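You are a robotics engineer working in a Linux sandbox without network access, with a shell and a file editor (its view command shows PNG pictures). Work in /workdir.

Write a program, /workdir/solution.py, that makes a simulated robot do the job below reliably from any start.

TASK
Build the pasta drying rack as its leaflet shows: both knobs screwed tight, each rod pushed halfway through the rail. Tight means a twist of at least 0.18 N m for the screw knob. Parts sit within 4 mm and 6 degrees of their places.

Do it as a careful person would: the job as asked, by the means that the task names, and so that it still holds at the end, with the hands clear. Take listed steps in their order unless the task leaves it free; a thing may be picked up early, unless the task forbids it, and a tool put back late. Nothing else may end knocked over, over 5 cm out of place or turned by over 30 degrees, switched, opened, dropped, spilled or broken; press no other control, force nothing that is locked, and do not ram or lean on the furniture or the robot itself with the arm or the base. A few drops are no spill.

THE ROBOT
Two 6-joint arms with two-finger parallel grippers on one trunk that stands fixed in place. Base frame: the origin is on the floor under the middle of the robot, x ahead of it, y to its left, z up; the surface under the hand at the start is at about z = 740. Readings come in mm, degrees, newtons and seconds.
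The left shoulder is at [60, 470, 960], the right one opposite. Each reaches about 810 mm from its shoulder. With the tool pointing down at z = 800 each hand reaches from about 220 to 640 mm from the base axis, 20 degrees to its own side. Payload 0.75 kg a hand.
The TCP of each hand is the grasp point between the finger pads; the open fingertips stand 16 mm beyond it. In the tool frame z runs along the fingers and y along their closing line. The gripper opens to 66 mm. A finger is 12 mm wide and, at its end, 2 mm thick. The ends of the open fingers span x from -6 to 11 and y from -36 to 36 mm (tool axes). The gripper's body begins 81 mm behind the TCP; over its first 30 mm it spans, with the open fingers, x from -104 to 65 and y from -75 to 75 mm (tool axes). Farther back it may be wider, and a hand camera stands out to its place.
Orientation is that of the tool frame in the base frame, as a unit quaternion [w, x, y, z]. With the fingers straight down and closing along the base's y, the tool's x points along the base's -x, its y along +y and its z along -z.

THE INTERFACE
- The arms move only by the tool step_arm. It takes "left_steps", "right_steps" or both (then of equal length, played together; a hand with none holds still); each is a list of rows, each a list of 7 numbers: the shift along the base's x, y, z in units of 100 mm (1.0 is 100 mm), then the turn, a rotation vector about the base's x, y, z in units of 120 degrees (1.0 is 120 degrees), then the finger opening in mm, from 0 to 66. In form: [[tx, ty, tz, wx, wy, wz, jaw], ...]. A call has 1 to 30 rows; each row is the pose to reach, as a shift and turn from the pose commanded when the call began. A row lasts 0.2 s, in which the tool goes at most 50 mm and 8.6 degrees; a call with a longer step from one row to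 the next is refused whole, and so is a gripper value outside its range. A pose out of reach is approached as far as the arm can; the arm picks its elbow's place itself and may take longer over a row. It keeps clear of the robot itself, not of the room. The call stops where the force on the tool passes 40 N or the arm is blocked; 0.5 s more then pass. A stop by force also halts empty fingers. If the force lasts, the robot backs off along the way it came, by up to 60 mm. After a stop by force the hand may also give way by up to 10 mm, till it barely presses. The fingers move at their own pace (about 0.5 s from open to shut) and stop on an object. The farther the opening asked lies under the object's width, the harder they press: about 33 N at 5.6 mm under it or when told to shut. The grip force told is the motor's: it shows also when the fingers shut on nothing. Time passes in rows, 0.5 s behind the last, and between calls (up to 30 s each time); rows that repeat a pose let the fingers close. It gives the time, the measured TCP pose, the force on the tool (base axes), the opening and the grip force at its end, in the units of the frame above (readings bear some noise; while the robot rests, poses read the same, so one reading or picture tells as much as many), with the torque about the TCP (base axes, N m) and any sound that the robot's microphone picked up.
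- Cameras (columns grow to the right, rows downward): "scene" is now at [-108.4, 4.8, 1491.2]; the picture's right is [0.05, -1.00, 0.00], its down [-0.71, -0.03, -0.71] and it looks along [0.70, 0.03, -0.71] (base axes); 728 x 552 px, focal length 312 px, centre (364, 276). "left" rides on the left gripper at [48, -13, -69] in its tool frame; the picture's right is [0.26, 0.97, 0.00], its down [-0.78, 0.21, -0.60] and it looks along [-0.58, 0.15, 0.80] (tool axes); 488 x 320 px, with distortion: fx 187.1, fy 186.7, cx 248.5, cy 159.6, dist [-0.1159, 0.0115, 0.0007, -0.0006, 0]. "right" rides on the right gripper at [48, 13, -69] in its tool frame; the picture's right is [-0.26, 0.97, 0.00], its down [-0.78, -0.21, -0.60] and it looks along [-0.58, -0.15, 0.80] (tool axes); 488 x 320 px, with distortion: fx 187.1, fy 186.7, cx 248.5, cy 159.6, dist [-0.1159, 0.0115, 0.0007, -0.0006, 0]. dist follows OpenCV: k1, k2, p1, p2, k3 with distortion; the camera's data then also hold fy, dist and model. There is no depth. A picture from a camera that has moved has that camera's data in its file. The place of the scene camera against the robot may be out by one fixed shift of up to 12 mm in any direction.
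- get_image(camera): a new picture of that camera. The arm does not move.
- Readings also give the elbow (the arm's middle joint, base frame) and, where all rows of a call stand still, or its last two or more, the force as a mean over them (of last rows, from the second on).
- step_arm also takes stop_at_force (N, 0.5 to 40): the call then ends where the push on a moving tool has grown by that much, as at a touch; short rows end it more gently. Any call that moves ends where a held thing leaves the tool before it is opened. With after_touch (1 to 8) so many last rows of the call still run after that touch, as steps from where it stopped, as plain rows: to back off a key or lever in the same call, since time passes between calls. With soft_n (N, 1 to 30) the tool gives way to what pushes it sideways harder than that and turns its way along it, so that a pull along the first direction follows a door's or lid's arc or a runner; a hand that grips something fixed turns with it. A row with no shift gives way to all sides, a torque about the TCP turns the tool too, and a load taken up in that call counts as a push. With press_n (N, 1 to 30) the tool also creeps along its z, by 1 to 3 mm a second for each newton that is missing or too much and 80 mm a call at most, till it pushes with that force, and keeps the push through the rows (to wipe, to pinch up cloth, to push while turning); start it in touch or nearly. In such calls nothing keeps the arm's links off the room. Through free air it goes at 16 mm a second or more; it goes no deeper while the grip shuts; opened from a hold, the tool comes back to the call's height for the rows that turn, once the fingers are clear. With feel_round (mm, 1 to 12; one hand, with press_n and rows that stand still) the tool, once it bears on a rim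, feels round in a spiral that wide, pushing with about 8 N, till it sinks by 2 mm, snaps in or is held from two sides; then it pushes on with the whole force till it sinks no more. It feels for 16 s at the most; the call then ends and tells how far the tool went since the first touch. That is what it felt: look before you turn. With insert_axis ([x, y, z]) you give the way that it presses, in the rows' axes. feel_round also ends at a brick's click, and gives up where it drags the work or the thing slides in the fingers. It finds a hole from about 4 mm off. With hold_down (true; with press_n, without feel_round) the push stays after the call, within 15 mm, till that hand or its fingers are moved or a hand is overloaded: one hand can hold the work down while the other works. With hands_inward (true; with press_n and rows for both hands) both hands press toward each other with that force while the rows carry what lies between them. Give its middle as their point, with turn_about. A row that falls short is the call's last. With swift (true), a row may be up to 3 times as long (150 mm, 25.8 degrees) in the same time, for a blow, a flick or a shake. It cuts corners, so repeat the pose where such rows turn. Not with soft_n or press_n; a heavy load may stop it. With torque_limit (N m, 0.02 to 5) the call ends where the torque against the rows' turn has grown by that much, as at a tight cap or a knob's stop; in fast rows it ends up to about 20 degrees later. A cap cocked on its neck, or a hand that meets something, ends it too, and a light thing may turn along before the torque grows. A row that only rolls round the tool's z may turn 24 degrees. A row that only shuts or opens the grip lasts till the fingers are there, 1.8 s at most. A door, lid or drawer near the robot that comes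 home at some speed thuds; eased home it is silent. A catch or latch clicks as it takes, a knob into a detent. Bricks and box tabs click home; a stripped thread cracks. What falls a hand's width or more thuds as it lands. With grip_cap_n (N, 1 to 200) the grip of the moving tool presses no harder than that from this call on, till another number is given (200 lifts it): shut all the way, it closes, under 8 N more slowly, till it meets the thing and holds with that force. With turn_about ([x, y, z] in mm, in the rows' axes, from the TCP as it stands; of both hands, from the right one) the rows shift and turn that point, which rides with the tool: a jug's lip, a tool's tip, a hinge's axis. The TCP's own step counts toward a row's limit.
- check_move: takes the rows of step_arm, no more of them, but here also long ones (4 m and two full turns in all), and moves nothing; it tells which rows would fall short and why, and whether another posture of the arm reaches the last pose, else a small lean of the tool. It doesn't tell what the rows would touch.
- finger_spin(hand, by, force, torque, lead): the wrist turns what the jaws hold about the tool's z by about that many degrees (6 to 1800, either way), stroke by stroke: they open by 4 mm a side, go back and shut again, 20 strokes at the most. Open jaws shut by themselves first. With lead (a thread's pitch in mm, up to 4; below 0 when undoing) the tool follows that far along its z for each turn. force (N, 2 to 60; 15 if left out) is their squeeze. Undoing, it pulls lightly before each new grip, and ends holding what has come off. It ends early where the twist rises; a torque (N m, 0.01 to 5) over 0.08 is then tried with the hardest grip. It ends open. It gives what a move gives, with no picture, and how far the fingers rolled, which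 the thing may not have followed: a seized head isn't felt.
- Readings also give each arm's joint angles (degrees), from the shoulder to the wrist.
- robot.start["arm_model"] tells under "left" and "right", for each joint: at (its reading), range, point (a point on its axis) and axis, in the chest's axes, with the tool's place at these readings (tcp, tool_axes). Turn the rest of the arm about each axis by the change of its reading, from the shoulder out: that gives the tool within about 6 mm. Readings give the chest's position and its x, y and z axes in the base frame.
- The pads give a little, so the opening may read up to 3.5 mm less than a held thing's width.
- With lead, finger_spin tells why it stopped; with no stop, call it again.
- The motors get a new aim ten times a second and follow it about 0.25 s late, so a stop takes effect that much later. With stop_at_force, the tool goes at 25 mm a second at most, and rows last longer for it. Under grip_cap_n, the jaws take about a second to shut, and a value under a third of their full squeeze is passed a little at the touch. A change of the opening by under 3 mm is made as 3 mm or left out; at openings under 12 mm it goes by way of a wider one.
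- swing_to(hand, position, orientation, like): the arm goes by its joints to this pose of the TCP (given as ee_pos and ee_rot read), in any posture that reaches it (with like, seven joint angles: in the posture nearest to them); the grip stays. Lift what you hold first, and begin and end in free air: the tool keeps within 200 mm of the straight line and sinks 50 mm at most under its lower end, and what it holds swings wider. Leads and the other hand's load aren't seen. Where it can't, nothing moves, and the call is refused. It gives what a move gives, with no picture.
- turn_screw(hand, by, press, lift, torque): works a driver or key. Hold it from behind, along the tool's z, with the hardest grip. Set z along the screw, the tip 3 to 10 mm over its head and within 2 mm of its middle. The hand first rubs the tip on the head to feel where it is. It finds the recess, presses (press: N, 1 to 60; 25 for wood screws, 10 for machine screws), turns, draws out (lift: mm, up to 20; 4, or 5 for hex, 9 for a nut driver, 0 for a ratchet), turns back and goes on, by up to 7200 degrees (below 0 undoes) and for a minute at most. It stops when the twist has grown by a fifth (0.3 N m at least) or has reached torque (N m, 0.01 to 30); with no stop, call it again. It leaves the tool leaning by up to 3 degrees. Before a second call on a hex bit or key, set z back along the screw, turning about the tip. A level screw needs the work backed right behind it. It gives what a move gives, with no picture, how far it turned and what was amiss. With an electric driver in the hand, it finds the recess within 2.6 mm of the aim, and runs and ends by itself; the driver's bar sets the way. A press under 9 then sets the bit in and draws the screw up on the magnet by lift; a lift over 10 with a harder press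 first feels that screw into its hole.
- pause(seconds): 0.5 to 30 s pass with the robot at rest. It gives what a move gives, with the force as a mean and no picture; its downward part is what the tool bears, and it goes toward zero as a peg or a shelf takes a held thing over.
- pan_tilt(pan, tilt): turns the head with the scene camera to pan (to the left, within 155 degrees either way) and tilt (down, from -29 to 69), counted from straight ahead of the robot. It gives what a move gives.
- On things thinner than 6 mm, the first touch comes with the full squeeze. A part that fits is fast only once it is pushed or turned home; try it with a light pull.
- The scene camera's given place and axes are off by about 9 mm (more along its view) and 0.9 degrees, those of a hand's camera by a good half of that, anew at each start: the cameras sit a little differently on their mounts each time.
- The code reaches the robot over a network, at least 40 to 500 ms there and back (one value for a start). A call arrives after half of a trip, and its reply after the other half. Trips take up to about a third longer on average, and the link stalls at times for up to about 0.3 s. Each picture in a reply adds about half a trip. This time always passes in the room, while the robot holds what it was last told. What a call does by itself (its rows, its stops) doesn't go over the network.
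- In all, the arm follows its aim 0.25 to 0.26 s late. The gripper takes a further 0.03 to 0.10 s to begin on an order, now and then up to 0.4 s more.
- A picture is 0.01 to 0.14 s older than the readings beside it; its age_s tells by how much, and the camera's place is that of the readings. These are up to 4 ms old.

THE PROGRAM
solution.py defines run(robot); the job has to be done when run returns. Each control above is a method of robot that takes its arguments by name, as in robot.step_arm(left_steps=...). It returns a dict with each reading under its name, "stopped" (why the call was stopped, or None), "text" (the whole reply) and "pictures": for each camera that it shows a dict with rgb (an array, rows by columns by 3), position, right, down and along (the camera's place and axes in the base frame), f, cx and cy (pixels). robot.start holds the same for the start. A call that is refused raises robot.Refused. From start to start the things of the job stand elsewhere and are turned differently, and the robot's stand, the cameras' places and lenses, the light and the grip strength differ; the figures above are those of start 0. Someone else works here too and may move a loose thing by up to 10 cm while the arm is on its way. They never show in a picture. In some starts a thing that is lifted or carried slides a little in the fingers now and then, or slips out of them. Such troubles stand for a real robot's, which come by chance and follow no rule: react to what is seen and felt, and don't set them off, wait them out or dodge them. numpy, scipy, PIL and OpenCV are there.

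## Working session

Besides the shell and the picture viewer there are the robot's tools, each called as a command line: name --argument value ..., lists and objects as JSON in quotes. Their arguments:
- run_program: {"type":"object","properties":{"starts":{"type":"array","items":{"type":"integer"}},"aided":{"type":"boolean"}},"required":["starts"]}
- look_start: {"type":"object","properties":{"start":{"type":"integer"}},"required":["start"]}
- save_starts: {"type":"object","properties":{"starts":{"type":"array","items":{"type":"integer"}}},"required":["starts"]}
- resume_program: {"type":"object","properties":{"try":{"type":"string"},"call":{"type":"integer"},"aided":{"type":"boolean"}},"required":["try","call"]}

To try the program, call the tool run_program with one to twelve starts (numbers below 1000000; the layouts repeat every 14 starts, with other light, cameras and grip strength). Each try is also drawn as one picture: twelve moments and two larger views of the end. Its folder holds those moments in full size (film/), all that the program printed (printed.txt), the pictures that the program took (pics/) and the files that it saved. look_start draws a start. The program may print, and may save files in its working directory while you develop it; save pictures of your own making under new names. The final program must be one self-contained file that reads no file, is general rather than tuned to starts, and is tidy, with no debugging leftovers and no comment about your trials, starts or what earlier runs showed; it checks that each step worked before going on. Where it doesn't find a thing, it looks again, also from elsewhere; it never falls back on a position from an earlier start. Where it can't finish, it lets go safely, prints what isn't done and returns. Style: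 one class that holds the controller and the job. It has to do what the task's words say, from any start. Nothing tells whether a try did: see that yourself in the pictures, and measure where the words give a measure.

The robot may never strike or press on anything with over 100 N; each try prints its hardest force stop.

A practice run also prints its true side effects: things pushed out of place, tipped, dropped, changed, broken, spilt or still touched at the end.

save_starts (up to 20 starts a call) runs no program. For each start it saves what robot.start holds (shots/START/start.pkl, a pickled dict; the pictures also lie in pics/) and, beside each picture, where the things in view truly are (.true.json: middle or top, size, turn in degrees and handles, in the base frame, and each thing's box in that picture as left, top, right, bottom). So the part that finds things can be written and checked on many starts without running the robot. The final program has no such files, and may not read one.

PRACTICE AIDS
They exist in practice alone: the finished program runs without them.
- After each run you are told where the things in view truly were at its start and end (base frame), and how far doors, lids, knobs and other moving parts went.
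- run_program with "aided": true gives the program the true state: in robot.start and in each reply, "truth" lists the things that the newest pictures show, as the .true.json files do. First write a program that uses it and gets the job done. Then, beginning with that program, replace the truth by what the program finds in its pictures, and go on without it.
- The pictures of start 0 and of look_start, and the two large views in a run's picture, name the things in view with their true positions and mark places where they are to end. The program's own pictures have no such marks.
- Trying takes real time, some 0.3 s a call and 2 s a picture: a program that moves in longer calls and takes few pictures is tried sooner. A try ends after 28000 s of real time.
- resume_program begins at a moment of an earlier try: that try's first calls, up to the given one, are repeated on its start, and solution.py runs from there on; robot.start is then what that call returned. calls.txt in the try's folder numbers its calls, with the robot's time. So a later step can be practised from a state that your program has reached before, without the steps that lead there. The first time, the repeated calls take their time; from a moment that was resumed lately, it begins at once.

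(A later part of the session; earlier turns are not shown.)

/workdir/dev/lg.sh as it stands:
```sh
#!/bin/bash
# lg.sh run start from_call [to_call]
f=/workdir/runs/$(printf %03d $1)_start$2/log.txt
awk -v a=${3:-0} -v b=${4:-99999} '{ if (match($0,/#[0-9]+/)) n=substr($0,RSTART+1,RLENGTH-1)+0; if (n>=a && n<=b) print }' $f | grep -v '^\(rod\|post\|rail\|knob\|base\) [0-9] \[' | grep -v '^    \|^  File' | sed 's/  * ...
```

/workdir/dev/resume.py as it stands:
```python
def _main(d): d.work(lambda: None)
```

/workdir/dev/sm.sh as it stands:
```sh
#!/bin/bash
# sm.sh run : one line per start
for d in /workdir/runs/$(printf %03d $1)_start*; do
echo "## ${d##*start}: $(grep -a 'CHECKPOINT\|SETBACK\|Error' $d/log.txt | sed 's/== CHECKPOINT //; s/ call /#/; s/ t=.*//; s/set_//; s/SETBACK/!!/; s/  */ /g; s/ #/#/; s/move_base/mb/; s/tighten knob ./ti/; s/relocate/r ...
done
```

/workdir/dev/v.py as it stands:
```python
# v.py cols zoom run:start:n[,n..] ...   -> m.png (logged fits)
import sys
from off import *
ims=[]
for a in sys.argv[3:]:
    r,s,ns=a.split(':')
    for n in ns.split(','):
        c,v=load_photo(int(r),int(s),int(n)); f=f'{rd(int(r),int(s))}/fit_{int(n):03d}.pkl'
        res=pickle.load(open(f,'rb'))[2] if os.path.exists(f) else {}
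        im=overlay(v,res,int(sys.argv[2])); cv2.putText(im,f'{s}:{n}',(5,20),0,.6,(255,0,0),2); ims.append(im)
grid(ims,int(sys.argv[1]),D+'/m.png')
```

run_program --starts '[15,16,17,19,22,23,26,27]' --aided true

```text
start 15: the program ran to its end; ended at 1466 s after 891 calls; force stops 0; side effects: none; picture: runs/020_start15/film.png
truly, at the start (base frame, mm): slate base middle [463.0, 88.0, 760.0], turned 156.0 degrees; square post middle [703.0, -42.0, 832.0], turned -110.0 degrees; square post middle [541.0, -119.0, 832.0], turned -89.0 degrees; drilled rail middle [637.0, -245.0, 752.0], turned 178.0 degrees; drying rod middle [461.0, 451.0, 758.0], turned -126.0 degrees; drying rod middle [443.0, 427.0, 758.0], turned -126.0 degrees; drying rod middle [426.0, 403.0, 758.0], turned -126.0 degrees; drying rod middle [408.0, 378.0, 758.0], turned -126.0 degrees; drying rod middle [391.0, 354.0, 758.0], turned -126.0 degrees; drying rod middle [373.0, 330.0, 758.0], turned -126.0 degrees; drying rod middle [356.0, 305.0, 758.0], turned -126.0 degrees; screw knob middle [365.0, -157.0, 754.0], turned 149.0 degrees; screw knob middle [483.0, -140.0, 754.0], turned 166.0 degrees; rod rest middle [409.0, 380.0, 749.0], turned -126.0 degrees; icing nozzle middle [445.0, -360.0, 760.0], turned -90.0 degrees; icing nozzle middle [457.0, -415.0, 760.0], turned -90.0 degrees
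truly, at the end (base frame, mm): slate base middle [364.0, 47.0, 760.0], turned 85.0 degrees; square post middle [353.0, -83.0, 850.0], turned -96.0 degrees; square post middle [375.0, 176.0, 850.0], turned -96.0 degrees; drilled rail middle [364.0, 47.0, 920.0], turned -95.0 degrees; drying rod middle [367.0, 78.0, 919.0], turned -95.0 degrees; drying rod middle [361.0, 15.0, 919.0], turned -95.0 degrees; drying rod middle [358.0, -49.0, 919.0], turned -95.0 degrees; drying rod middle [359.0, -17.0, 919.0], turned -95.0 degrees; drying rod middle [366.0, 46.0, 919.0], turned -95.0 degrees; drying rod middle [369.0, 110.0, 919.0], turned -95.0 degrees; drying rod middle [373.0, 142.0, 919.0], turned 85.0 degrees; screw knob middle [375.0, 176.0, 946.0], turned 19.0 degrees; screw knob middle [353.0, -83.0, 946.0], turned 138.0 degrees; rod rest middle [408.0, 378.0, 749.0], turned -125.0 degrees; icing nozzle middle [457.0, -415.0, 760.0], turned -90.0 degrees; icing nozzle middle [445.0, -470.0, 760.0], turned -90.0 degrees
The rack is built.
real 2324 cpu 97

start 16: the program ran to its end; ended at 1056 s after 792 calls; force stops 0; side effects: none; picture: runs/020_start16/film.png
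truly, at the start (base frame, mm): slate base middle [473.0, -69.0, 760.0], turned 176.0 degrees; square post middle [579.0, -178.0, 832.0], turned -87.0 degrees; square post middle [698.0, -141.0, 832.0], turned -91.0 degrees; drilled rail middle [671.0, -256.0, 752.0], turned -4.0 degrees; drying rod middle [383.0, 454.0, 758.0], turned -71.0 degrees; drying rod middle [393.0, 425.0, 758.0], turned -71.0 degrees; drying rod middle [402.0, 397.0, 758.0], turned -71.0 degrees; drying rod middle [412.0, 368.0, 758.0], turned -71.0 degrees; drying rod middle [421.0, 340.0, 758.0], turned -71.0 degrees; drying rod middle [431.0, 311.0, 758.0], turned -71.0 degrees; drying rod middle [440.0, 283.0, 758.0], turned -71.0 degrees; screw knob middle [424.0, 46.0, 754.0], turned 103.0 degrees; screw knob middle [324.0, -195.0, 754.0], turned -35.0 degrees; rod rest middle [411.0, 370.0, 749.0], turned -71.0 degrees; icing nozzle middle [445.0, -410.0, 760.0], turned -90.0 degrees
truly, at the end (base frame, mm): slate base middle [358.0, 3.0, 760.0], turned 82.0 degrees; square post middle [376.0, 132.0, 850.0], turned -99.0 degrees; square post middle [341.0, -126.0, 850.0], turned -99.0 degrees; drilled rail middle [358.0, 4.0, 920.0], turned 82.0 degrees; drying rod middle [371.0, 98.0, 919.0], turned -98.0 degrees; drying rod middle [367.0, 67.0, 919.0], turned -98.0 degrees; drying rod middle [364.0, 35.0, 919.0], turned -98.0 degrees; drying rod middle [357.0, 3.0, 919.0], turned -98.0 degrees; drying rod middle [355.0, -29.0, 919.0], turned -98.0 degrees; drying rod middle [346.0, -91.0, 919.0], turned 82.0 degrees; drying rod middle [350.0, -60.0, 919.0], turned -98.0 degrees; screw knob middle [341.0, -126.0, 946.0], turned 178.0 degrees; screw knob middle [376.0,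 132.0, 946.0], turned -156.0 degrees; icing nozzle middle [445.0, -410.0, 760.0], turned -90.0 degrees; icing nozzle middle [457.0, -465.0, 760.0], turned -90.0 degrees; rod rest middle [411.0, 370.0, 749.0], turned -71.0 degrees
Setback: the base 1 is not where it was
The rack is built.
real 1724 cpu 91

start 17: the program ran to its end; ended at 1148 s after 686 calls; force stops 9, the hardest at 59 N; side effects: none; picture: runs/020_start17/film.png
truly, at the start (base frame, mm): slate base middle [562.0, 112.0, 760.0], turned -3.0 degrees; square post middle [575.0, -182.0, 832.0], turned -95.0 degrees; square post middle [673.0, -115.0, 832.0], turned -114.0 degrees; drilled rail middle [666.0, -366.0, 752.0], turned -29.0 degrees; drying rod middle [520.0, 418.0, 758.0], turned -54.0 degrees; drying rod middle [538.0, 394.0, 758.0], turned -54.0 degrees; drying rod middle [556.0, 370.0, 758.0], turned -54.0 degrees; drying rod middle [574.0, 346.0, 758.0], turned -54.0 degrees; drying rod middle [591.0, 322.0, 758.0], turned -54.0 degrees; drying rod middle [609.0, 298.0, 758.0], turned -54.0 degrees; drying rod middle [627.0, 274.0, 758.0], turned -54.0 degrees; screw knob middle [440.0, -116.0, 754.0], turned -142.0 degrees; screw knob middle [386.0, -11.0, 754.0], turned 37.0 degrees; rod rest middle [573.0, 347.0, 749.0], turned -54.0 degrees
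truly, at the end (base frame, mm): slate base middle [202.0, 136.0, 759.0], turned 94.0 degrees; square post middle [191.0, 265.0, 849.0], turned -87.0 degrees; square post middle [254.0, 14.0, 851.0], turned -167.0 degrees; drilled rail middle [220.0, 140.0, 920.0], turned 104.0 degrees; drying rod middle [520.0, 418.0, 758.0], turned -54.0 degrees; drying rod middle [538.0, 394.0, 758.0], turned -54.0 degrees; drying rod middle [556.0, 370.0, 758.0], turned -54.0 degrees; drying rod middle [574.0, 346.0, 758.0], turned -54.0 degrees; drying rod middle [591.0, 322.0, 758.0], turned -54.0 degrees; drying rod middle [238.0, 79.0, 919.0], turned -73.0 degrees; drying rod middle [250.0, 49.0, 920.0], turned -76.0 degrees; screw knob middle [188.0, 265.0, 945.0], turned -167.0 degrees; screw knob middle [251.0, 14.0, 946.0], turned 123.0 degrees; icing nozzle middle [495.0, -460.0, 760.0], turned -90.0 degrees
Setback: the rod 2 has shifted in the fingers
Setback: the left arm found no free way
Setback: the left arm found no free way
Setback: the left arm found no free way
Setback: the left arm found no free way
Setback: the left arm found no free way
Setback: the left arm found no free way
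Setback: the left arm found no free way
Setback: the left arm found no free way
Setback: the left arm found no free way
Setback: the left arm found no free way
Setback: the post 2 is not where it was
Setback: the left arm found no free way
Setback: the post 1 is not where it was
Setback: the post 1 is not where it was
Setback: the post 1 is not where it was
Not done: 1 rail(s) not mounted, 2 post(s) not mounted, 7 rod(s) not mounted, 2 knob(s) not mounted
real 1830 cpu 239

start 19: the program ran to its end; ended at 584 s after 389 calls; force stops 0; side effects: none; picture: runs/020_start19/film.png
truly, at the start (base frame, mm): slate base middle [554.0, -66.0, 760.0], turned -16.0 degrees; square post middle [641.0, -197.0, 832.0], turned -88.0 degrees; square post middle [711.0, -238.0, 832.0], turned -82.0 degrees; drilled rail middle [585.0, -329.0, 752.0], turned -174.0 degrees; drying rod middle [469.0, 290.0, 758.0], turned -72.0 degrees; drying rod middle [478.0, 261.0, 758.0], turned -72.0 degrees; drying rod middle [488.0, 233.0, 758.0], turned -72.0 degrees; drying rod middle [497.0, 204.0, 758.0], turned -72.0 degrees; drying rod middle [507.0, 176.0, 758.0], turned -72.0 degrees; drying rod middle [516.0, 147.0, 758.0], turned -72.0 degrees; drying rod middle [526.0, 119.0, 758.0], turned -72.0 degrees; screw knob middle [484.0, -210.0, 754.0], turned -160.0 degrees; screw knob middle [588.0, -233.0, 754.0], turned -52.0 degrees; rod rest middle [497.0, 206.0, 749.0], turned -72.0 degrees; icing nozzle middle [495.0, -460.0, 760.0], turned -90.0 degrees; icing nozzle middle [507.0, -515.0, 760.0], turned -90.0 degrees
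truly, at the end (base frame, mm): slate base middle [313.0, 18.0, 760.0], turned -91.0 degrees; square post middle [641.0, -197.0, 832.0], turned -88.0 degrees; square post middle [711.0, -238.0, 832.0], turned -82.0 degrees; drilled rail middle [585.0, -329.0, 752.0], turned -174.0 degrees; drying rod middle [469.0, 290.0, 758.0], turned -72.0 degrees; drying rod middle [478.0, 261.0, 758.0], turned -72.0 degrees; drying rod middle [488.0, 233.0, 758.0], turned -72.0 degrees; drying rod middle [497.0, 204.0, 758.0], turned -72.0 degrees; drying rod middle [507.0, 176.0, 758.0], turned -72.0 degrees; drying rod middle [516.0, 147.0, 758.0], turned -72.0 degrees; drying rod middle [526.0, 119.0, 758.0], turned -72.0 degrees; screw knob middle [484.0, -210.0, 754.0], turned -160.0 degrees; screw knob middle [588.0, -233.0, 754.0], turned -52.0 degrees; icing nozzle middle [495.0, -460.0, 760.0], turned -90.0 degrees
Setback: the post 2 is not where it was
Setback: the post 2 is not where it was
Setback: the post 2 is not where it was
Setback: the post 2 is not where it was
Setback: the post 2 is not where it was
Setback: the post 2 is not where it was
Setback: the post 2 is not where it was
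Setback: the post 2 is not where it was
Setback: the post 2 is not where it was
Setback: the post 2 is not where it was
Setback: the post 2 is not where it was
Setback: the post 2 is not where it was
Setback: the post 2 is not where it was
Setback: the post 2 is not where it was
Setback: the post 2 is not where it was
Setback: the post 2 is not where it was
Not done: 1 rail(s) not mounted, 2 post(s) not mounted, 7 rod(s) not mounted, 2 knob(s) not mounted
real 726 cpu 59

start 22: the program ran to its end; ended at 1067 s after 842 calls; force stops 0; side effects: none; picture: runs/020_start22/film.png
truly, at the start (base frame, mm): slate base middle [608.0, 33.0, 760.0], turned -60.0 degrees; square post middle [527.0, -194.0, 832.0], turned -123.0 degrees; square post middle [662.0, -240.0, 832.0], turned -123.0 degrees; drilled rail middle [553.0, -326.0, 752.0], turned 6.0 degrees; drying rod middle [525.0, 429.0, 758.0], turned -126.0 degrees; drying rod middle [508.0, 405.0, 758.0], turned -126.0 degrees; drying rod middle [490.0, 381.0, 758.0], turned -126.0 degrees; drying rod middle [472.0, 357.0, 758.0], turned -126.0 degrees; drying rod middle [454.0, 333.0, 758.0], turned -126.0 degrees; drying rod middle [437.0, 308.0, 758.0], turned -126.0 degrees; drying rod middle [419.0, 284.0, 758.0], turned -126.0 degrees; screw knob middle [404.0, -95.0, 754.0], turned -109.0 degrees; screw knob middle [392.0, -1.0, 754.0], turned 119.0 degrees; rod rest middle [473.0, 358.0, 749.0], turned -126.0 degrees; icing nozzle middle [495.0, -410.0, 760.0], turned -90.0 degrees
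truly, at the end (base frame, mm): slate base middle [358.0, 24.0, 760.0], turned -96.0 degrees; square post middle [344.0, -105.0, 850.0], turned 173.0 degrees; square post middle [371.0, 154.0, 850.0], turned -98.0 degrees; drilled rail middle [357.0, 24.0, 920.0], turned 84.0 degrees; drying rod middle [367.0, 119.0, 920.0], turned -96.0 degrees; drying rod middle [364.0, 87.0, 919.0], turned -96.0 degrees; drying rod middle [361.0, 55.0, 919.0], turned -96.0 degrees; drying rod middle [356.0, 23.0, 919.0], turned -96.0 degrees; drying rod middle [352.0, -8.0, 919.0], turned -96.0 degrees; drying rod middle [347.0, -72.0, 919.0], turned -96.0 degrees; drying rod middle [351.0, -40.0, 919.0], turned -96.0 degrees; screw knob middle [371.0, 154.0, 946.0], turned -174.0 degrees; screw knob middle [344.0, -105.0, 946.0], turned 149.0 degrees; icing nozzle middle [496.0, -410.0, 760.0], turned -90.0 degrees; icing nozzle middle [505.0, -477.0, 760.0], turned -77.0 degrees
Setback: the knob 2 is not where it was
Setback: the knob 2 is not where it was
The rack is built.
real 1712 cpu 93

start 23: the program ran to its end; ended at 783 s after 561 calls; force stops 0; side effects: press disc red tipped; press disc red was pushed out of place; picture: runs/020_start23/film.png
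truly, at the start (base frame, mm): slate base middle [449.0, 97.0, 760.0], turned 97.0 degrees; square post middle [642.0, -37.0, 832.0], turned -100.0 degrees; square post middle [701.0, -69.0, 832.0], turned -90.0 degrees; drilled rail middle [521.0, -214.0, 752.0], turned -1.0 degrees; drying rod middle [509.0, 488.0, 758.0], turned -92.0 degrees; drying rod middle [508.0, 458.0, 758.0], turned -92.0 degrees; drying rod middle [507.0, 428.0, 758.0], turned -92.0 degrees; drying rod middle [505.0, 398.0, 758.0], turned -92.0 degrees; drying rod middle [504.0, 368.0, 758.0], turned -92.0 degrees; drying rod middle [503.0, 338.0, 758.0], turned -92.0 degrees; drying rod middle [502.0, 308.0, 758.0], turned -92.0 degrees; screw knob middle [518.0, -335.0, 754.0], turned 143.0 degrees; screw knob middle [617.0, -114.0, 754.0], turned 43.0 degrees; rod rest middle [505.0, 399.0, 749.0], turned -92.0 degrees; icing nozzle middle [445.0, -360.0, 760.0], turned -90.0 degrees; icing nozzle middle [457.0, -415.0, 760.0], turned -90.0 degrees
truly, at the end (base frame, mm): slate base middle [356.0, 36.0, 760.0], turned 83.0 degrees; square post middle [372.0, 165.0, 850.0], turned 83.0 degrees; square post middle [341.0, -93.0, 850.0], turned -8.0 degrees; drilled rail middle [356.0, 35.0, 920.0], turned 83.0 degrees; drying rod middle [509.0, 488.0, 758.0], turned -92.0 degrees; drying rod middle [508.0, 458.0, 758.0], turned -92.0 degrees; drying rod middle [507.0, 428.0, 758.0], turned -92.0 degrees; drying rod middle [505.0, 398.0, 758.0], turned -92.0 degrees; drying rod middle [504.0, 368.0, 758.0], turned -92.0 degrees; drying rod middle [503.0, 338.0, 758.0], turned -92.0 degrees; drying rod middle [502.0, 308.0, 758.0], turned -92.0 degrees; screw knob middle [341.0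, -93.0, 946.0], turned 176.0 degrees; screw knob middle [617.0, -114.0, 754.0], turned 43.0 degrees; icing nozzle middle [457.0, -415.0, 760.0], turned -90.0 degrees; icing nozzle middle [445.0, -470.0, 760.0], turned -90.0 degrees; icing nozzle middle [445.0, -360.0, 760.0], turned -90.0 degrees
Setback: the base 1 is not where it was
Setback: the knob 2 is out of reach
Setback: the knob 2 is out of reach
Setback: the knob 2 is out of reach
Setback: the knob 2 is out of reach
Setback: the knob 2 is out of reach
Setback: the knob 2 is out of reach
Setback: the knob 2 is out of reach
Setback: the knob 2 is out of reach
Setback: the knob 2 is out of reach
Setback: the knob 2 is out of reach
Setback: the knob 2 is out of reach
Setback: the knob 2 is out of reach
Setback: the knob 2 is out of reach
Setback: the knob 2 is out of reach
Setback: the knob 2 is out of reach
Not done: 7 rod(s) not mounted, 1 knob(s) not mounted
real 1097 cpu 68

start 26: the program ran to its end; ended at 1115 s after 786 calls; force stops 0; side effects: none; picture: runs/020_start26/film.png
truly, at the start (base frame, mm): slate base middle [486.0, -13.0, 760.0], turned 30.0 degrees; square post middle [489.0, -200.0, 832.0], turned -82.0 degrees; square post middle [655.0, -231.0, 832.0], turned -125.0 degrees; drilled rail middle [590.0, -289.0, 752.0], turned 4.0 degrees; drying rod middle [412.0, 409.0, 758.0], turned -81.0 degrees; drying rod middle [417.0, 380.0, 758.0], turned -81.0 degrees; drying rod middle [422.0, 350.0, 758.0], turned -81.0 degrees; drying rod middle [427.0, 320.0, 758.0], turned -81.0 degrees; drying rod middle [432.0, 291.0, 758.0], turned -81.0 degrees; drying rod middle [436.0, 261.0, 758.0], turned -81.0 degrees; drying rod middle [441.0, 232.0, 758.0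], turned -81.0 degrees; screw knob middle [589.0, -424.0, 754.0], turned 156.0 degrees; screw knob middle [454.0, -355.0, 754.0], turned 161.0 degrees; rod rest middle [426.0, 322.0, 749.0], turned -81.0 degrees; icing nozzle middle [445.0, -460.0, 760.0], turned -90.0 degrees
truly, at the end (base frame, mm): slate base middle [354.0, 2.0, 760.0], turned 78.0 degrees; square post middle [327.0, -125.0, 850.0], turned -103.0 degrees; square post middle [381.0, 130.0, 850.0], turned -104.0 degrees; drilled rail middle [354.0, 3.0, 920.0], turned 78.0 degrees; drying rod middle [375.0, 96.0, 919.0], turned -102.0 degrees; drying rod middle [366.0, 65.0, 919.0], turned -102.0 degrees; drying rod middle [360.0, 34.0, 919.0], turned -102.0 degrees; drying rod middle [355.0, 2.0, 919.0], turned 78.0 degrees; drying rod middle [347.0, -29.0, 919.0], turned 78.0 degrees; drying rod middle [333.0, -91.0, 919.0], turned 78.0 degrees; drying rod middle [341.0, -60.0, 919.0], turned 78.0 degrees; screw knob middle [381.0, 130.0, 946.0], turned 117.0 degrees; screw knob middle [327.0, -125.0, 946.0], turned 151.0 degrees; icing nozzle middle [445.0, -460.0, 760.0], turned -90.0 degrees; icing nozzle middle [457.0, -515.0, 760.0], turned -90.0 degrees; rod rest middle [425.0, 323.0, 749.0], turned -80.0 degrees
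Setback: the base 1 is not where it was
Setback: the left arm found no free way
Setback: not seen on the rack: post 2
The rack is built.
real 1760 cpu 95

start 27: the program ran to its end; ended at 787 s after 496 calls; force stops 0; side effects: none; picture: runs/020_start27/film.png
truly, at the start (base frame, mm): slate base middle [598.0, 16.0, 760.0], turned -90.0 degrees; square post middle [510.0, -247.0, 832.0], turned -53.0 degrees; square post middle [744.0, -167.0, 832.0], turned -119.0 degrees; drilled rail middle [718.0, -315.0, 752.0], turned -2.0 degrees; drying rod middle [525.0, 429.0, 758.0], turned -92.0 degrees; drying rod middle [524.0, 399.0, 758.0], turned -92.0 degrees; drying rod middle [523.0, 369.0, 758.0], turned -92.0 degrees; drying rod middle [522.0, 339.0, 758.0], turned -92.0 degrees; drying rod middle [521.0, 309.0, 758.0], turned -92.0 degrees; drying rod middle [520.0, 279.0, 758.0], turned -92.0 degrees; drying rod middle [520.0, 249.0, 758.0], turned -92.0 degrees; screw knob middle [426.0, 47.0, 754.0], turned 58.0 degrees; screw knob middle [313.0, -178.0, 754.0], turned -102.0 degrees; rod rest middle [522.0, 341.0, 749.0], turned -92.0 degrees
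truly, at the end (base frame, mm): slate base middle [380.0, 2.0, 760.0], turned -104.0 degrees; square post middle [411.0, 128.0, 850.0], turned 76.0 degrees; square post middle [348.0, -124.0, 850.0], turned 76.0 degrees; drilled rail middle [380.0, 3.0, 920.0], turned 76.0 degrees; drying rod middle [525.0, 429.0, 758.0], turned -92.0 degrees; drying rod middle [524.0, 399.0, 758.0], turned -92.0 degrees; drying rod middle [523.0, 369.0, 758.0], turned -92.0 degrees; drying rod middle [522.0, 339.0, 758.0], turned -92.0 degrees; drying rod middle [521.0, 309.0, 758.0], turned -92.0 degrees; drying rod middle [520.0, 279.0, 758.0], turned -92.0 degrees; drying rod middle [520.0, 249.0, 758.0], turned -92.0 degrees; screw knob middle [328.0, 88.0, 754.0], turned 3.0 degrees; screw knob middle [313.0, -178.0, 754.0], turned -102.0 degrees; icing nozzle middle [495.0, -460.0, 760.0], turned -90.0 degrees
Setback: the base 1 is not where it was
Setback: the post 2 is not where it was
Setback: the knob 2 is not where it was
Setback: the left arm found no free way home
Setback: the knob 2 is not where it was
Setback: the knob 2 is not where it was
Setback: the knob 2 is not where it was
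Setback: the knob 2 is not where it was
Setback: the knob 2 is not where it was
Setback: the knob 2 is not where it was
Setback: the knob 2 is not where it was
Setback: the knob 2 is not where it was
Setback: the knob 2 is not where it was
Setback: the knob 2 is not where it was
Setback: the knob 2 is not where it was
Setback: the knob 2 is not where it was
Not done: 7 rod(s) not mounted, 2 knob(s) not mounted
real 1015 cpu 80
```

```bash
cd /workdir; dev/sm.sh 20
```

```text
## 15: survey#5 mb#34 mb#48 mb#63 mb#77 post#77 post#119 reloc post 1#119 post#138 rail#175 knob#222 ti#254 knob#322 reloc knob 1#322 knob#342 ti#374 rod#432 rod#480 rod#540 rod#578 rod#636 rod#684 rod#752 reloc rod 1#752 rod#770 verify#878 end#891  t=1465.8
## 16: survey#5 mb#34 reloc knob 2#34 mb#52 mb#66 !! the base 1 is not where it was recover#70 mb#91 mb#104 mb#117 post#117 post#149 rail#180 knob#212 ti#243 knob#297 ti#328 rod#388 rod#448 rod#496 rod#554 rod#594 rod#665 rod#712 verify#751 reseat rod 4#761 verify#779 end#792  t=1055.4
## 17: survey#5 mb#33 reloc knob 1#33 mb#51 mb#64 mb#78 mb#93 post#93 post#146 rail#177 knob#230 ti#262 knob#314 reloc knob 2#314 knob#337 ti#371 rod#434 rod#489 !! the rod 2 has shifted in the fingers recover#526 !! the left arm found no free way recover#532 !! the left arm found no free way recover#536 !! the left arm found no free way recover#541 !! the left arm found no free way recover#545 !! the left arm found no free way recover#549 !! the left arm found no free way recover#553 !! the left arm found no free way recover#557 !! the left arm found no free way recover#561 !! the left arm found no free way recover#565 !! the left arm found no free way recover#569 mb#604 post#604 !! the post 2 is not where it was recover#606 post#623 !! the left arm found no free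 way recover#625 post#642 !! the post 1 is not where it was recover#644 post#662 !! the post 1 is not where it was recover#664 post#681 !! the post 1 is not where it was end#686  t=1148.4
## 19: survey#5 mb#34 mb#51 mb#65 mb#81 mb#95 post#95 !! the post 2 is not where it was recover#97 post#115 !! the post 2 is not where it was recover#117 post#135 !! the post 2 is not where it was recover#137 post#154 !! the post 2 is not where it was recover#156 post#174 !! the post 2 is not where it was recover#176 post#193 !! the post 2 is not where it was recover#195 post#212 !! the post 2 is not where it was recover#214 post#231 !! the post 2 is not where it was recover#233 post#250 !! the post 2 is not where it was recover#252 post#269 !! the post 2 is not where it was recover#271 post#288 !! the post 2 is not where it was recover#290 post#307 !! the post 2 is not where it was recover#309 post#326 !! the post 2 is not where it was recover#328 post#346 !! the post 2 is not where it was recover#348 post#365 !! the post 2 is not where it was recover#367 post#384 !! the post 2 is not where it was end#389  t=583.7
## 22: survey#5 mb#34 reloc knob 1#34 mb#52 reloc knob 2#52 mb#72 mb#88 mb#102 mb#115 mb#128 post#128 post#212 rail#255 knob#297 ti#332 knob#388 !! the knob 2 is not where it was recover#390 knob#407 !! the knob 2 is not where it was recover#409 knob#426 ti#458 rod#515 rod#563 rod#600 rod#645 rod#682 rod#720 rod#782 verify#829 end#842  t=1067.1
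## 23: survey#5 mb#33 mb#46 !! the base 1 is not where it was recover#50 mb#71 mb#85 mb#98 post#98 reloc post 1#98 post#116 post#161 reloc post 2#161 post#180 rail#211 knob#243 ti#275 knob#330 reloc knob 2#330 !! the knob 2 is out of reach recover#330 knob#348 reloc knob 2#348 !! the knob 2 is out of reach recover#348 knob#364 reloc knob 2#364 !! the knob 2 is out of reach recover#364 knob#380 reloc knob 2#380 !! the knob 2 is out of reach recover#380 knob#396 reloc knob 2#396 !! the knob 2 is out of reach recover#396 knob#413 reloc knob 2#413 !! the knob 2 is out of reach recover#413 knob#430 reloc knob 2#430 !! the knob 2 is out of reach recover#430 knob#446 reloc knob 2#446 !! the knob 2 is out of reach recover#446 knob#463 reloc knob 2#463 !! the knob 2 is out of reach recover#463 knob#479 reloc knob 2#479 !! the knob 2 is out of reach recover#479 knob#495 reloc knob 2#495 !! the knob 2 is out of reach recover#495 knob#511 reloc knob 2#511 !! the knob 2 is out of reach recover#511 knob#527 reloc knob 2#527 !! the knob 2 is out of reach recover#527 knob#543 reloc knob 2#543 !! the knob 2 is out of reach recover#543 knob#559 reloc knob 2#559 !! the knob 2 is out of reach end#561  t=783.0
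## 26: survey#5 mb#34 mb#47 !! the base 1 is not where it was recover#51 mb#72 mb#85 mb#98 post#98 post#132 rail#163 knob#196 ti#228 knob#285 ti#318 rod#374 rod#438 rod#476 rod#524 rod#568 rod#615 rod#652 reloc rod 6#652 rod#670 !! the left arm found no free way recover#685 rod#710 verify#747 !! not seen on the rack: post 2 recover#757 verify#774 end#786  t=1114.5
## 27: survey#5 mb#33 mb#46 !! the base 1 is not where it was recover#50 mb#70 mb#85 mb#99 post#99 !! the post 2 is not where it was recover#101 post#118 post#152 reloc post 2#152 post#170 rail#202 knob#235 !! the knob 2 is not where it was recover#238 !! the left arm found no free way home recover#239 knob#257 !! the knob 2 is not where it was recover#259 knob#276 !! the knob 2 is not where it was recover#278 knob#295 !! the knob 2 is not where it was recover#297 knob#314 !! the knob 2 is not where it was recover#316 knob#336 !! the knob 2 is not where it was recover#338 knob#355 !! the knob 2 is not where it was recover#357 knob#377 !! the knob 2 is not where it was recover#379 knob#399 !! the knob 2 is not where it was recover#401 knob#422 !! the knob 2 is not where it was recover#424 knob#444 !! the knob 2 is not where it was recover#446 knob#466 !! the knob 2 is not where it was recover#468 knob#488 !! the knob 2 is not where it was end#496  t=786.8
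```

```bash
cd /workdir
dev/lg.sh 20 17 489 536 | cut -c1-190 | sed 's/sd \[.*//'
```

```text
 #489 look right dcam [0.1 0.1 0.1 -0.1 0.1 -0] base1:70/72(1.1mm,0.3d) rail1:36/66M(1.1mm,0.3d) post1:26/26 post2:59/63(1.6mm,0.3d) rod1:33/39(2.3mm,0.7d)
 final [-2.3 -0.2 -1 -0.2 -0.1 0.5]
== CHECKPOINT set_rod call 489 t=714.5
 #490 drive left t=719.4 (4.9) at [566.1 266.7 841.1] err [-3.8 -0.9 -3.7] dq [0.1 0 0.6 0.3 0 -0.4] F [2.4, -1.4, 2.8] w 66.0 
 #491 look left dcam [-0.2 0 -0.1 0 0 -0] rod2:92/94
 #492 drive left t=721.1 (1.7) at [568.3 269.9 793.1] err [-4.8 -0.2 -3.9] dq [0.2 -0.1 1.1 -0.1 -0.3 0] F [-1.1, -0.3, 3.1] w 21.8 
 #493 look left dcam [-0.1 -0.1 0 0 0 0] rod2:80/82
 #494 drive left t=722.6 (1.5) at [572.3 271.5 780.1] err [-1.9 0.6 -0.9] dq [0 -0.2 0.6 0.1 -0.2 0] F [-9.3, 3.3, 3.2] w 21.8 
 #495 drive left t=723.7 (1.1) at [572.7 271.4 780.2] err [-1.5 0.6 -0.9] dq [0 -0.2 0.5 0.1 -0.2 0.1] F [-5.6, 1.8, 1.3] w 21.8 
 #496 drive left t=724.8 (1.1) at [572.7 271.5 780.1] err [-1.5 0.7 -1] dq [0 -0.2 0.5 0.1 -0.2 0] F [-4.4, 1.7, 2.8] w 21.8 
 #497 drive left t=725.8 (1.0) at [574.2 271 781.9] err [0 0.2 0.9] dq [0 -0.1 0.1 0.1 0 0] F [-10.4, 4.3, 1.0] w 21.8 
 #498 drive left t=727.2 (1.4) at [576 271.5 764.8] err [0.8 -0.1 -0.3] dq [0 -0.1 0.2 -0.1 -0.5 0] F [-9.5, 2.9, 2.9] w 21.8 
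 #500 drive left t=729.8 (1.5) at [580.1 269.9 786.2] err [3.5 -1.4 6.9] dq [0 -0.6 -0.3 0 -0.1 -0] F [5.7, -2.7, -4.8] w 10.6 
 #501 drive left t=731.4 (1.6) at [581.7 270.3 823.7] err [1.6 0.3 2.5] dq [0 -0.2 -0.1 -0.2 -0.1 0.3] F [-0.4, -1.0, -4.4] w 10.6 
 #502 look left dcam [0 0 0 0 0 -0] rod2:21/21(1.4mm,1.6d)
 #503 drive left t=737.1 (5.7) at [152.7 31.1 925.7] err [1.1 3.5 -1.7] dq [-0.2 0 0.3 -0.1 0.5 -0.5] F [0.6, -1.3, 3.4] w 10.6 
 #504 look left dcam [-0.1 0.2 -0.2 -0.1 0 0] rail1:11/11 rod2:20/20(1.3mm,0.8d)
 #505 drive right t=739.3 (2.2) at [310.1 -141.8 980.6] err [0.5 1.4 -0.8] dq [0.2 0.2 -0.3 -0.2 -0.3 0.2] F [-5.8, -1.6, 1.1] w 52.3 
 #506 drive left t=740.5 (1.2) at [166.1 24.4 928.4] err [0.7 -0.3 1.5] dq [0 0 -0.4 -0.1 0.4 -0] F [-1.1, 8.0, -1.4] w 10.6 
 #507 look left dcam [0 0 0 0 0 0] rail1:11/11 rod2:20/20
 #508 look right dcam [0 0.2 -0.1 0 0 0] base1:55/55 rail1:31/57 post1:26/26 post2:15/16 rod2:45/50
 offset [137.1 0.4 2.2 -0.1 0.6 0] 
 #509 drive left t=742.5 (2.0) at [175.5 22.1 927.6] err [0.1 -0.5 1.3] dq [0.1 0.1 -0.5 -0.1 0.5 0.1] F [-1.3, 5.2, 0.1] w 10.6 
 #510 look left dcam [0 0 0 0 0 0] rod2:19/20
 #511 look right dcam [0 0.1 0 0 0 0] base1:55/55 rail1:32/59 post1:15/15 post2:12/14 rod2:44/54
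 offset [127.7 0.4 0.9 -0.2 -0.2 0.1] 
 #512 drive left t=745.0 (2.5) at [185.8 17.1 926.7] err [-1.3 -3.1 0.5] dq [0.2 0.3 -0.6 0.2 0.1 0.5] F [-1.8, 3.0, 2.1] w 10.6 
 #513 look left dcam [0 0 0 0 0 0] rod2:20/21M(1.7mm,1.5d)
 #514 look right dcam [-0.1 -0.1 0 0 0 -0] base1:53/55(3.1mm,0.0d) rail1:28/48M(3.2mm,0.1d) post1:15/15(3.0mm,0.1d) post2:16/18(3.2mm,0.1d) rod2:40/49(1.9mm,1.6d)
 offset [120 2.3 -0.5 0.3 -0.2 1] 
 #515 drive left t=747.5 (2.5) at [212.2 14.8 926] err [-0.6 -0.4 -0.5] dq [0 0 0.1 0.2 -0.3 0.4] F [-2.5, 9.5, -2.1] w 10.6 
 #516 look left dcam [0 0 0 0 0 -0] rod2:21/21
 #517 look right dcam [-0.1 0.1 0 0 -0.1 0] base1:53/53M(2.9mm,0.1d) rail1:31/54(2.9mm,0.1d) post1:16/16(2.7mm,0.1d) post2:10/15!(3.1mm,0.1d) rod2:38/42
 offset [90.2 0.2 -0.9 0.3 0.1 0.4] 
 #518 drive left t=750.6 (3.1) at [255 6.6 925.3] err [1 -0.4 -0.8] dq [-0.1 0.4 -0.5 0.1 0.4 0.1] F [-4.4, 10.3, -1.5] w 10.6 
 #519 look left dcam [0 -0.1 0 0 -0.1 0.1] base1:43/43 rod2:20/20
 #520 look right dcam [0 0 0 0 0 -0] base1:49/55(1.7mm,0.1d) rail1:30/51M(1.7mm,0.1d) post1:17/17(1.5mm,0.1d) post2:12/17(1.9mm,0.1d) rod2:46/54M(0.9mm,1.2d)
 offset [49.1 0.3 -0.9 -0.1 0.9 -0.1] 
 #521 drive left t=754.2 (3.6) at [297.3 -6.1 933.9] err [-6.1 -3.6 7.7] dq [0.4 -0.3 -1 1.1 1.2 1.4] F [-12.2, 17.6, 7.2] w 8.6 
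 #522 look left dcam [0 -0.1 0.1 0 0 0] base1:5/28! rod2:14/15M(2.2mm,6.0d)
 #523 look right dcam [0 0 -0.1 0 0 0] base1:50/53M(3.4mm,0.2d) rail1:0/47w44!(3.3mm,0.2d) post2:0/18!(3.4mm,0.2d) rod2:26/53w11(4.4mm,0.1d)
 offset [7.8 6.1 6.9 0.9 -6.3 3.6] 
 #524 drive left t=756.6 (2.4) at [297.4 -2.5 931] err [-8.9 -2.6 10] dq [0.5 -1.1 -0.1 1.4 0.8 0.9] F [-2.4, -4.2, 8.3] w 8.4 
 #525 look left dcam [0 0 0 0 0 0] base1:12/28!
 #525 look left dcam [0 0 0 0 0 0] 
 #526 look right dcam [0 0 0 0 0 -0] base1:51/55 rail1:0/51w47! post2:0/18! rod2:29/50w12!
 #526 look right dcam [0 0 0 0 0 -0] rod2:29/50w10!
SETBACK the rod 2 has shifted in the fingers
== CHECKPOINT recover call 526 t=756.6
 #528 drive right t=762.0 (3.2) at [360.1 -413.1 1181.9] err [-1 1 -0.2] dq [0 -0.1 0.1 0.3 0.1 0.1] F [2.7, 0.7, 0.5] w 66.0 
 #530 drive left t=768.6 (5.7) at [163.6 34.1 909.8] err [7.3 4.1 -11.7] dq [-0.8 1.4 0.1 -0.5 0.2 -1.8] F [7.3, -12.0, -3.7] w 7.9 
 #531 step_arm TEXT ['stops so far: 1, the hardest at 40 N', 'stopped in row 6 (left hand): the force on the tool passed its limit at 40 N (the readings are from after the stop); the command
 #532 drive left t=772.1 (3.5) at [166.8 33.7 952.8] err [-346 -160.9 161.5] dq [44.4 -38.3 34.5 1.7 -11.4 -86.9] F [-3.4, -1.5, 3.0] w 8.9 STOPPED
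SETBACK the left arm found no free way
== CHECKPOINT recover call 532 t=772.1
 #535 step_arm TEXT ['stops so far: 2, the hardest at 40 N', 'stopped in row 5 (left hand): the arm was blocked; the commanded pose is now the measured one']
 #536 drive left t=776.9 (3.0) at [196.1 21.6 957.5] err [-65.7 -61.4 166.2] dq [9 -17.9 -5.2 3.9 6.8 -62.8] F [-5.8, 4.9, -1.5] w 9.4 STOPPED
SETBACK the left arm found no free way
== CHECKPOINT recover call 536 t=776.9
```

```bash
cd /workdir/dev && python3 v.py 3 1 20:17:511,519,520,514,522,523
```

```text
(no output)
```

View /workdir/dev/m.png

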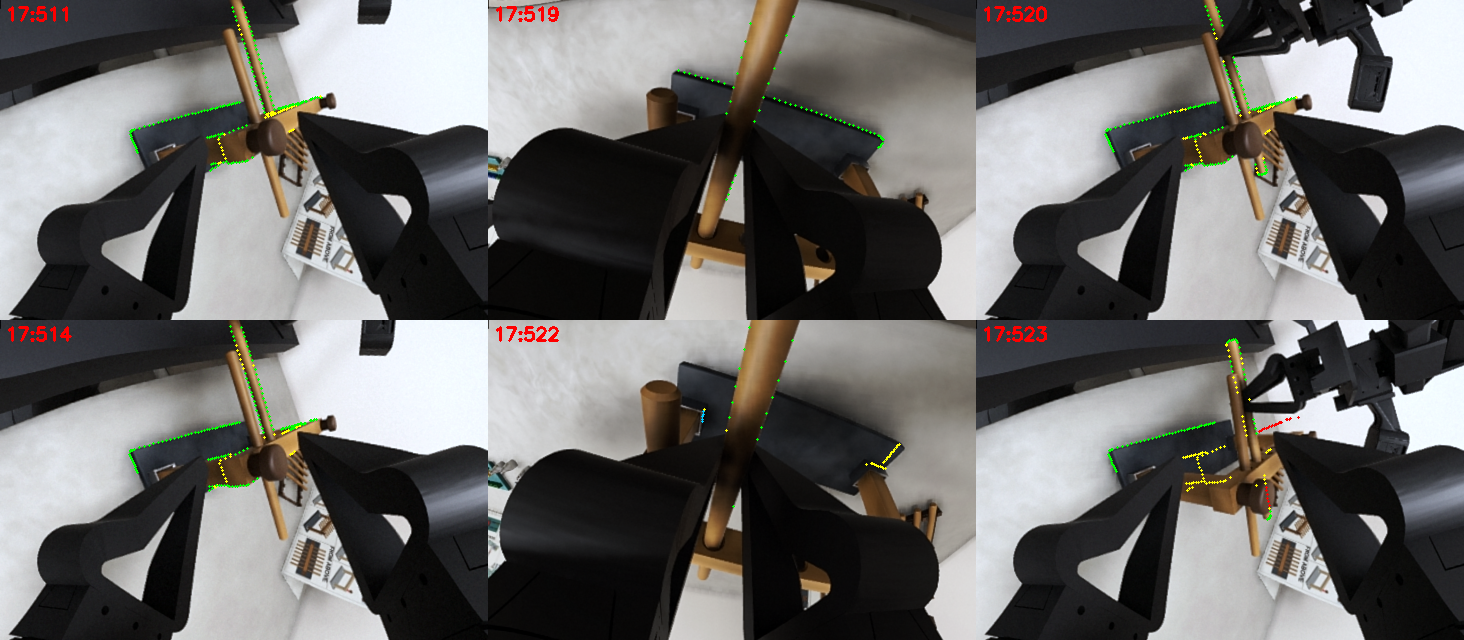

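```bash
cd /workdir/dev && ./lg.sh 20 19 96 97 | cut -c1-200 | grep -v CHECK;  ./lg.sh 20 27 100 101 | cut -c1-200| grep -v CHECK; ./lg.sh 20 27 236 239 | cut -c1-200| grep -v CHECK; ./lg.sh 20 22 389 390 | cut -c1-200| grep -v CHECK; python3 v.py 3 1 20:19:97,117 20:27:101,238,259 20:22:390
```

```text
 #96 drive left t=163.2 (6.1) at [437.7 197.5 954.6] err [-0.3 -0.1 -0.4] dq [0 0.1 -0.1 0.1 0.2 0.1] F [-7.6, 5.2, -2.3] w 65.6 
 #97 look left dcam [0 0 0 0.1 0 -0] base1:102/102 post1:48/52 post2:8/95w10!
SETBACK the post 2 is not where it was
 #100 drive right t=185.9 (6.8) at [457.5 -193.8 927.2] err [-0.2 2.3 4.2] dq [0.1 -0.5 -0.3 0.5 -0.1 0.4] F [3.1, 4.9, -3.3] w 65.8 
 #101 look right dcam [0 0.2 0.4 -0.1 0 -0] rail1:97/107
SETBACK the post 2 is not where it was
 #237 drive right t=372.3 (8.1) at [579.5 -562.5 845.2] err [-1.3 -1.1 -1.1] dq [-0.1 -0.1 0.5 0 -0.2 -0] F [-11.7, 3.0, -0.3] w 65.5 
 #238 look right dcam [0 0 0 0 0 -0] knob2:13/50!
SETBACK the knob 2 is not where it was
SETBACK the left arm found no free way home
 #389 drive right t=527.3 (4.2) at [516.2 -500.4 824.6] err [-2.6 -0.1 3.2] dq [-0.1 -0.7 0.7 -0.2 0.2 -0.1] F [-1.5, 1.5, 1.6] w 66.0 
 #390 look right dcam [-0.1 0.1 0.1 0.1 0 0] base1:67/71 rail1:83/85 post1:63/68 post2:68/68 knob2:34/64w25!
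SETBACK the knob 2 is not where it was
```

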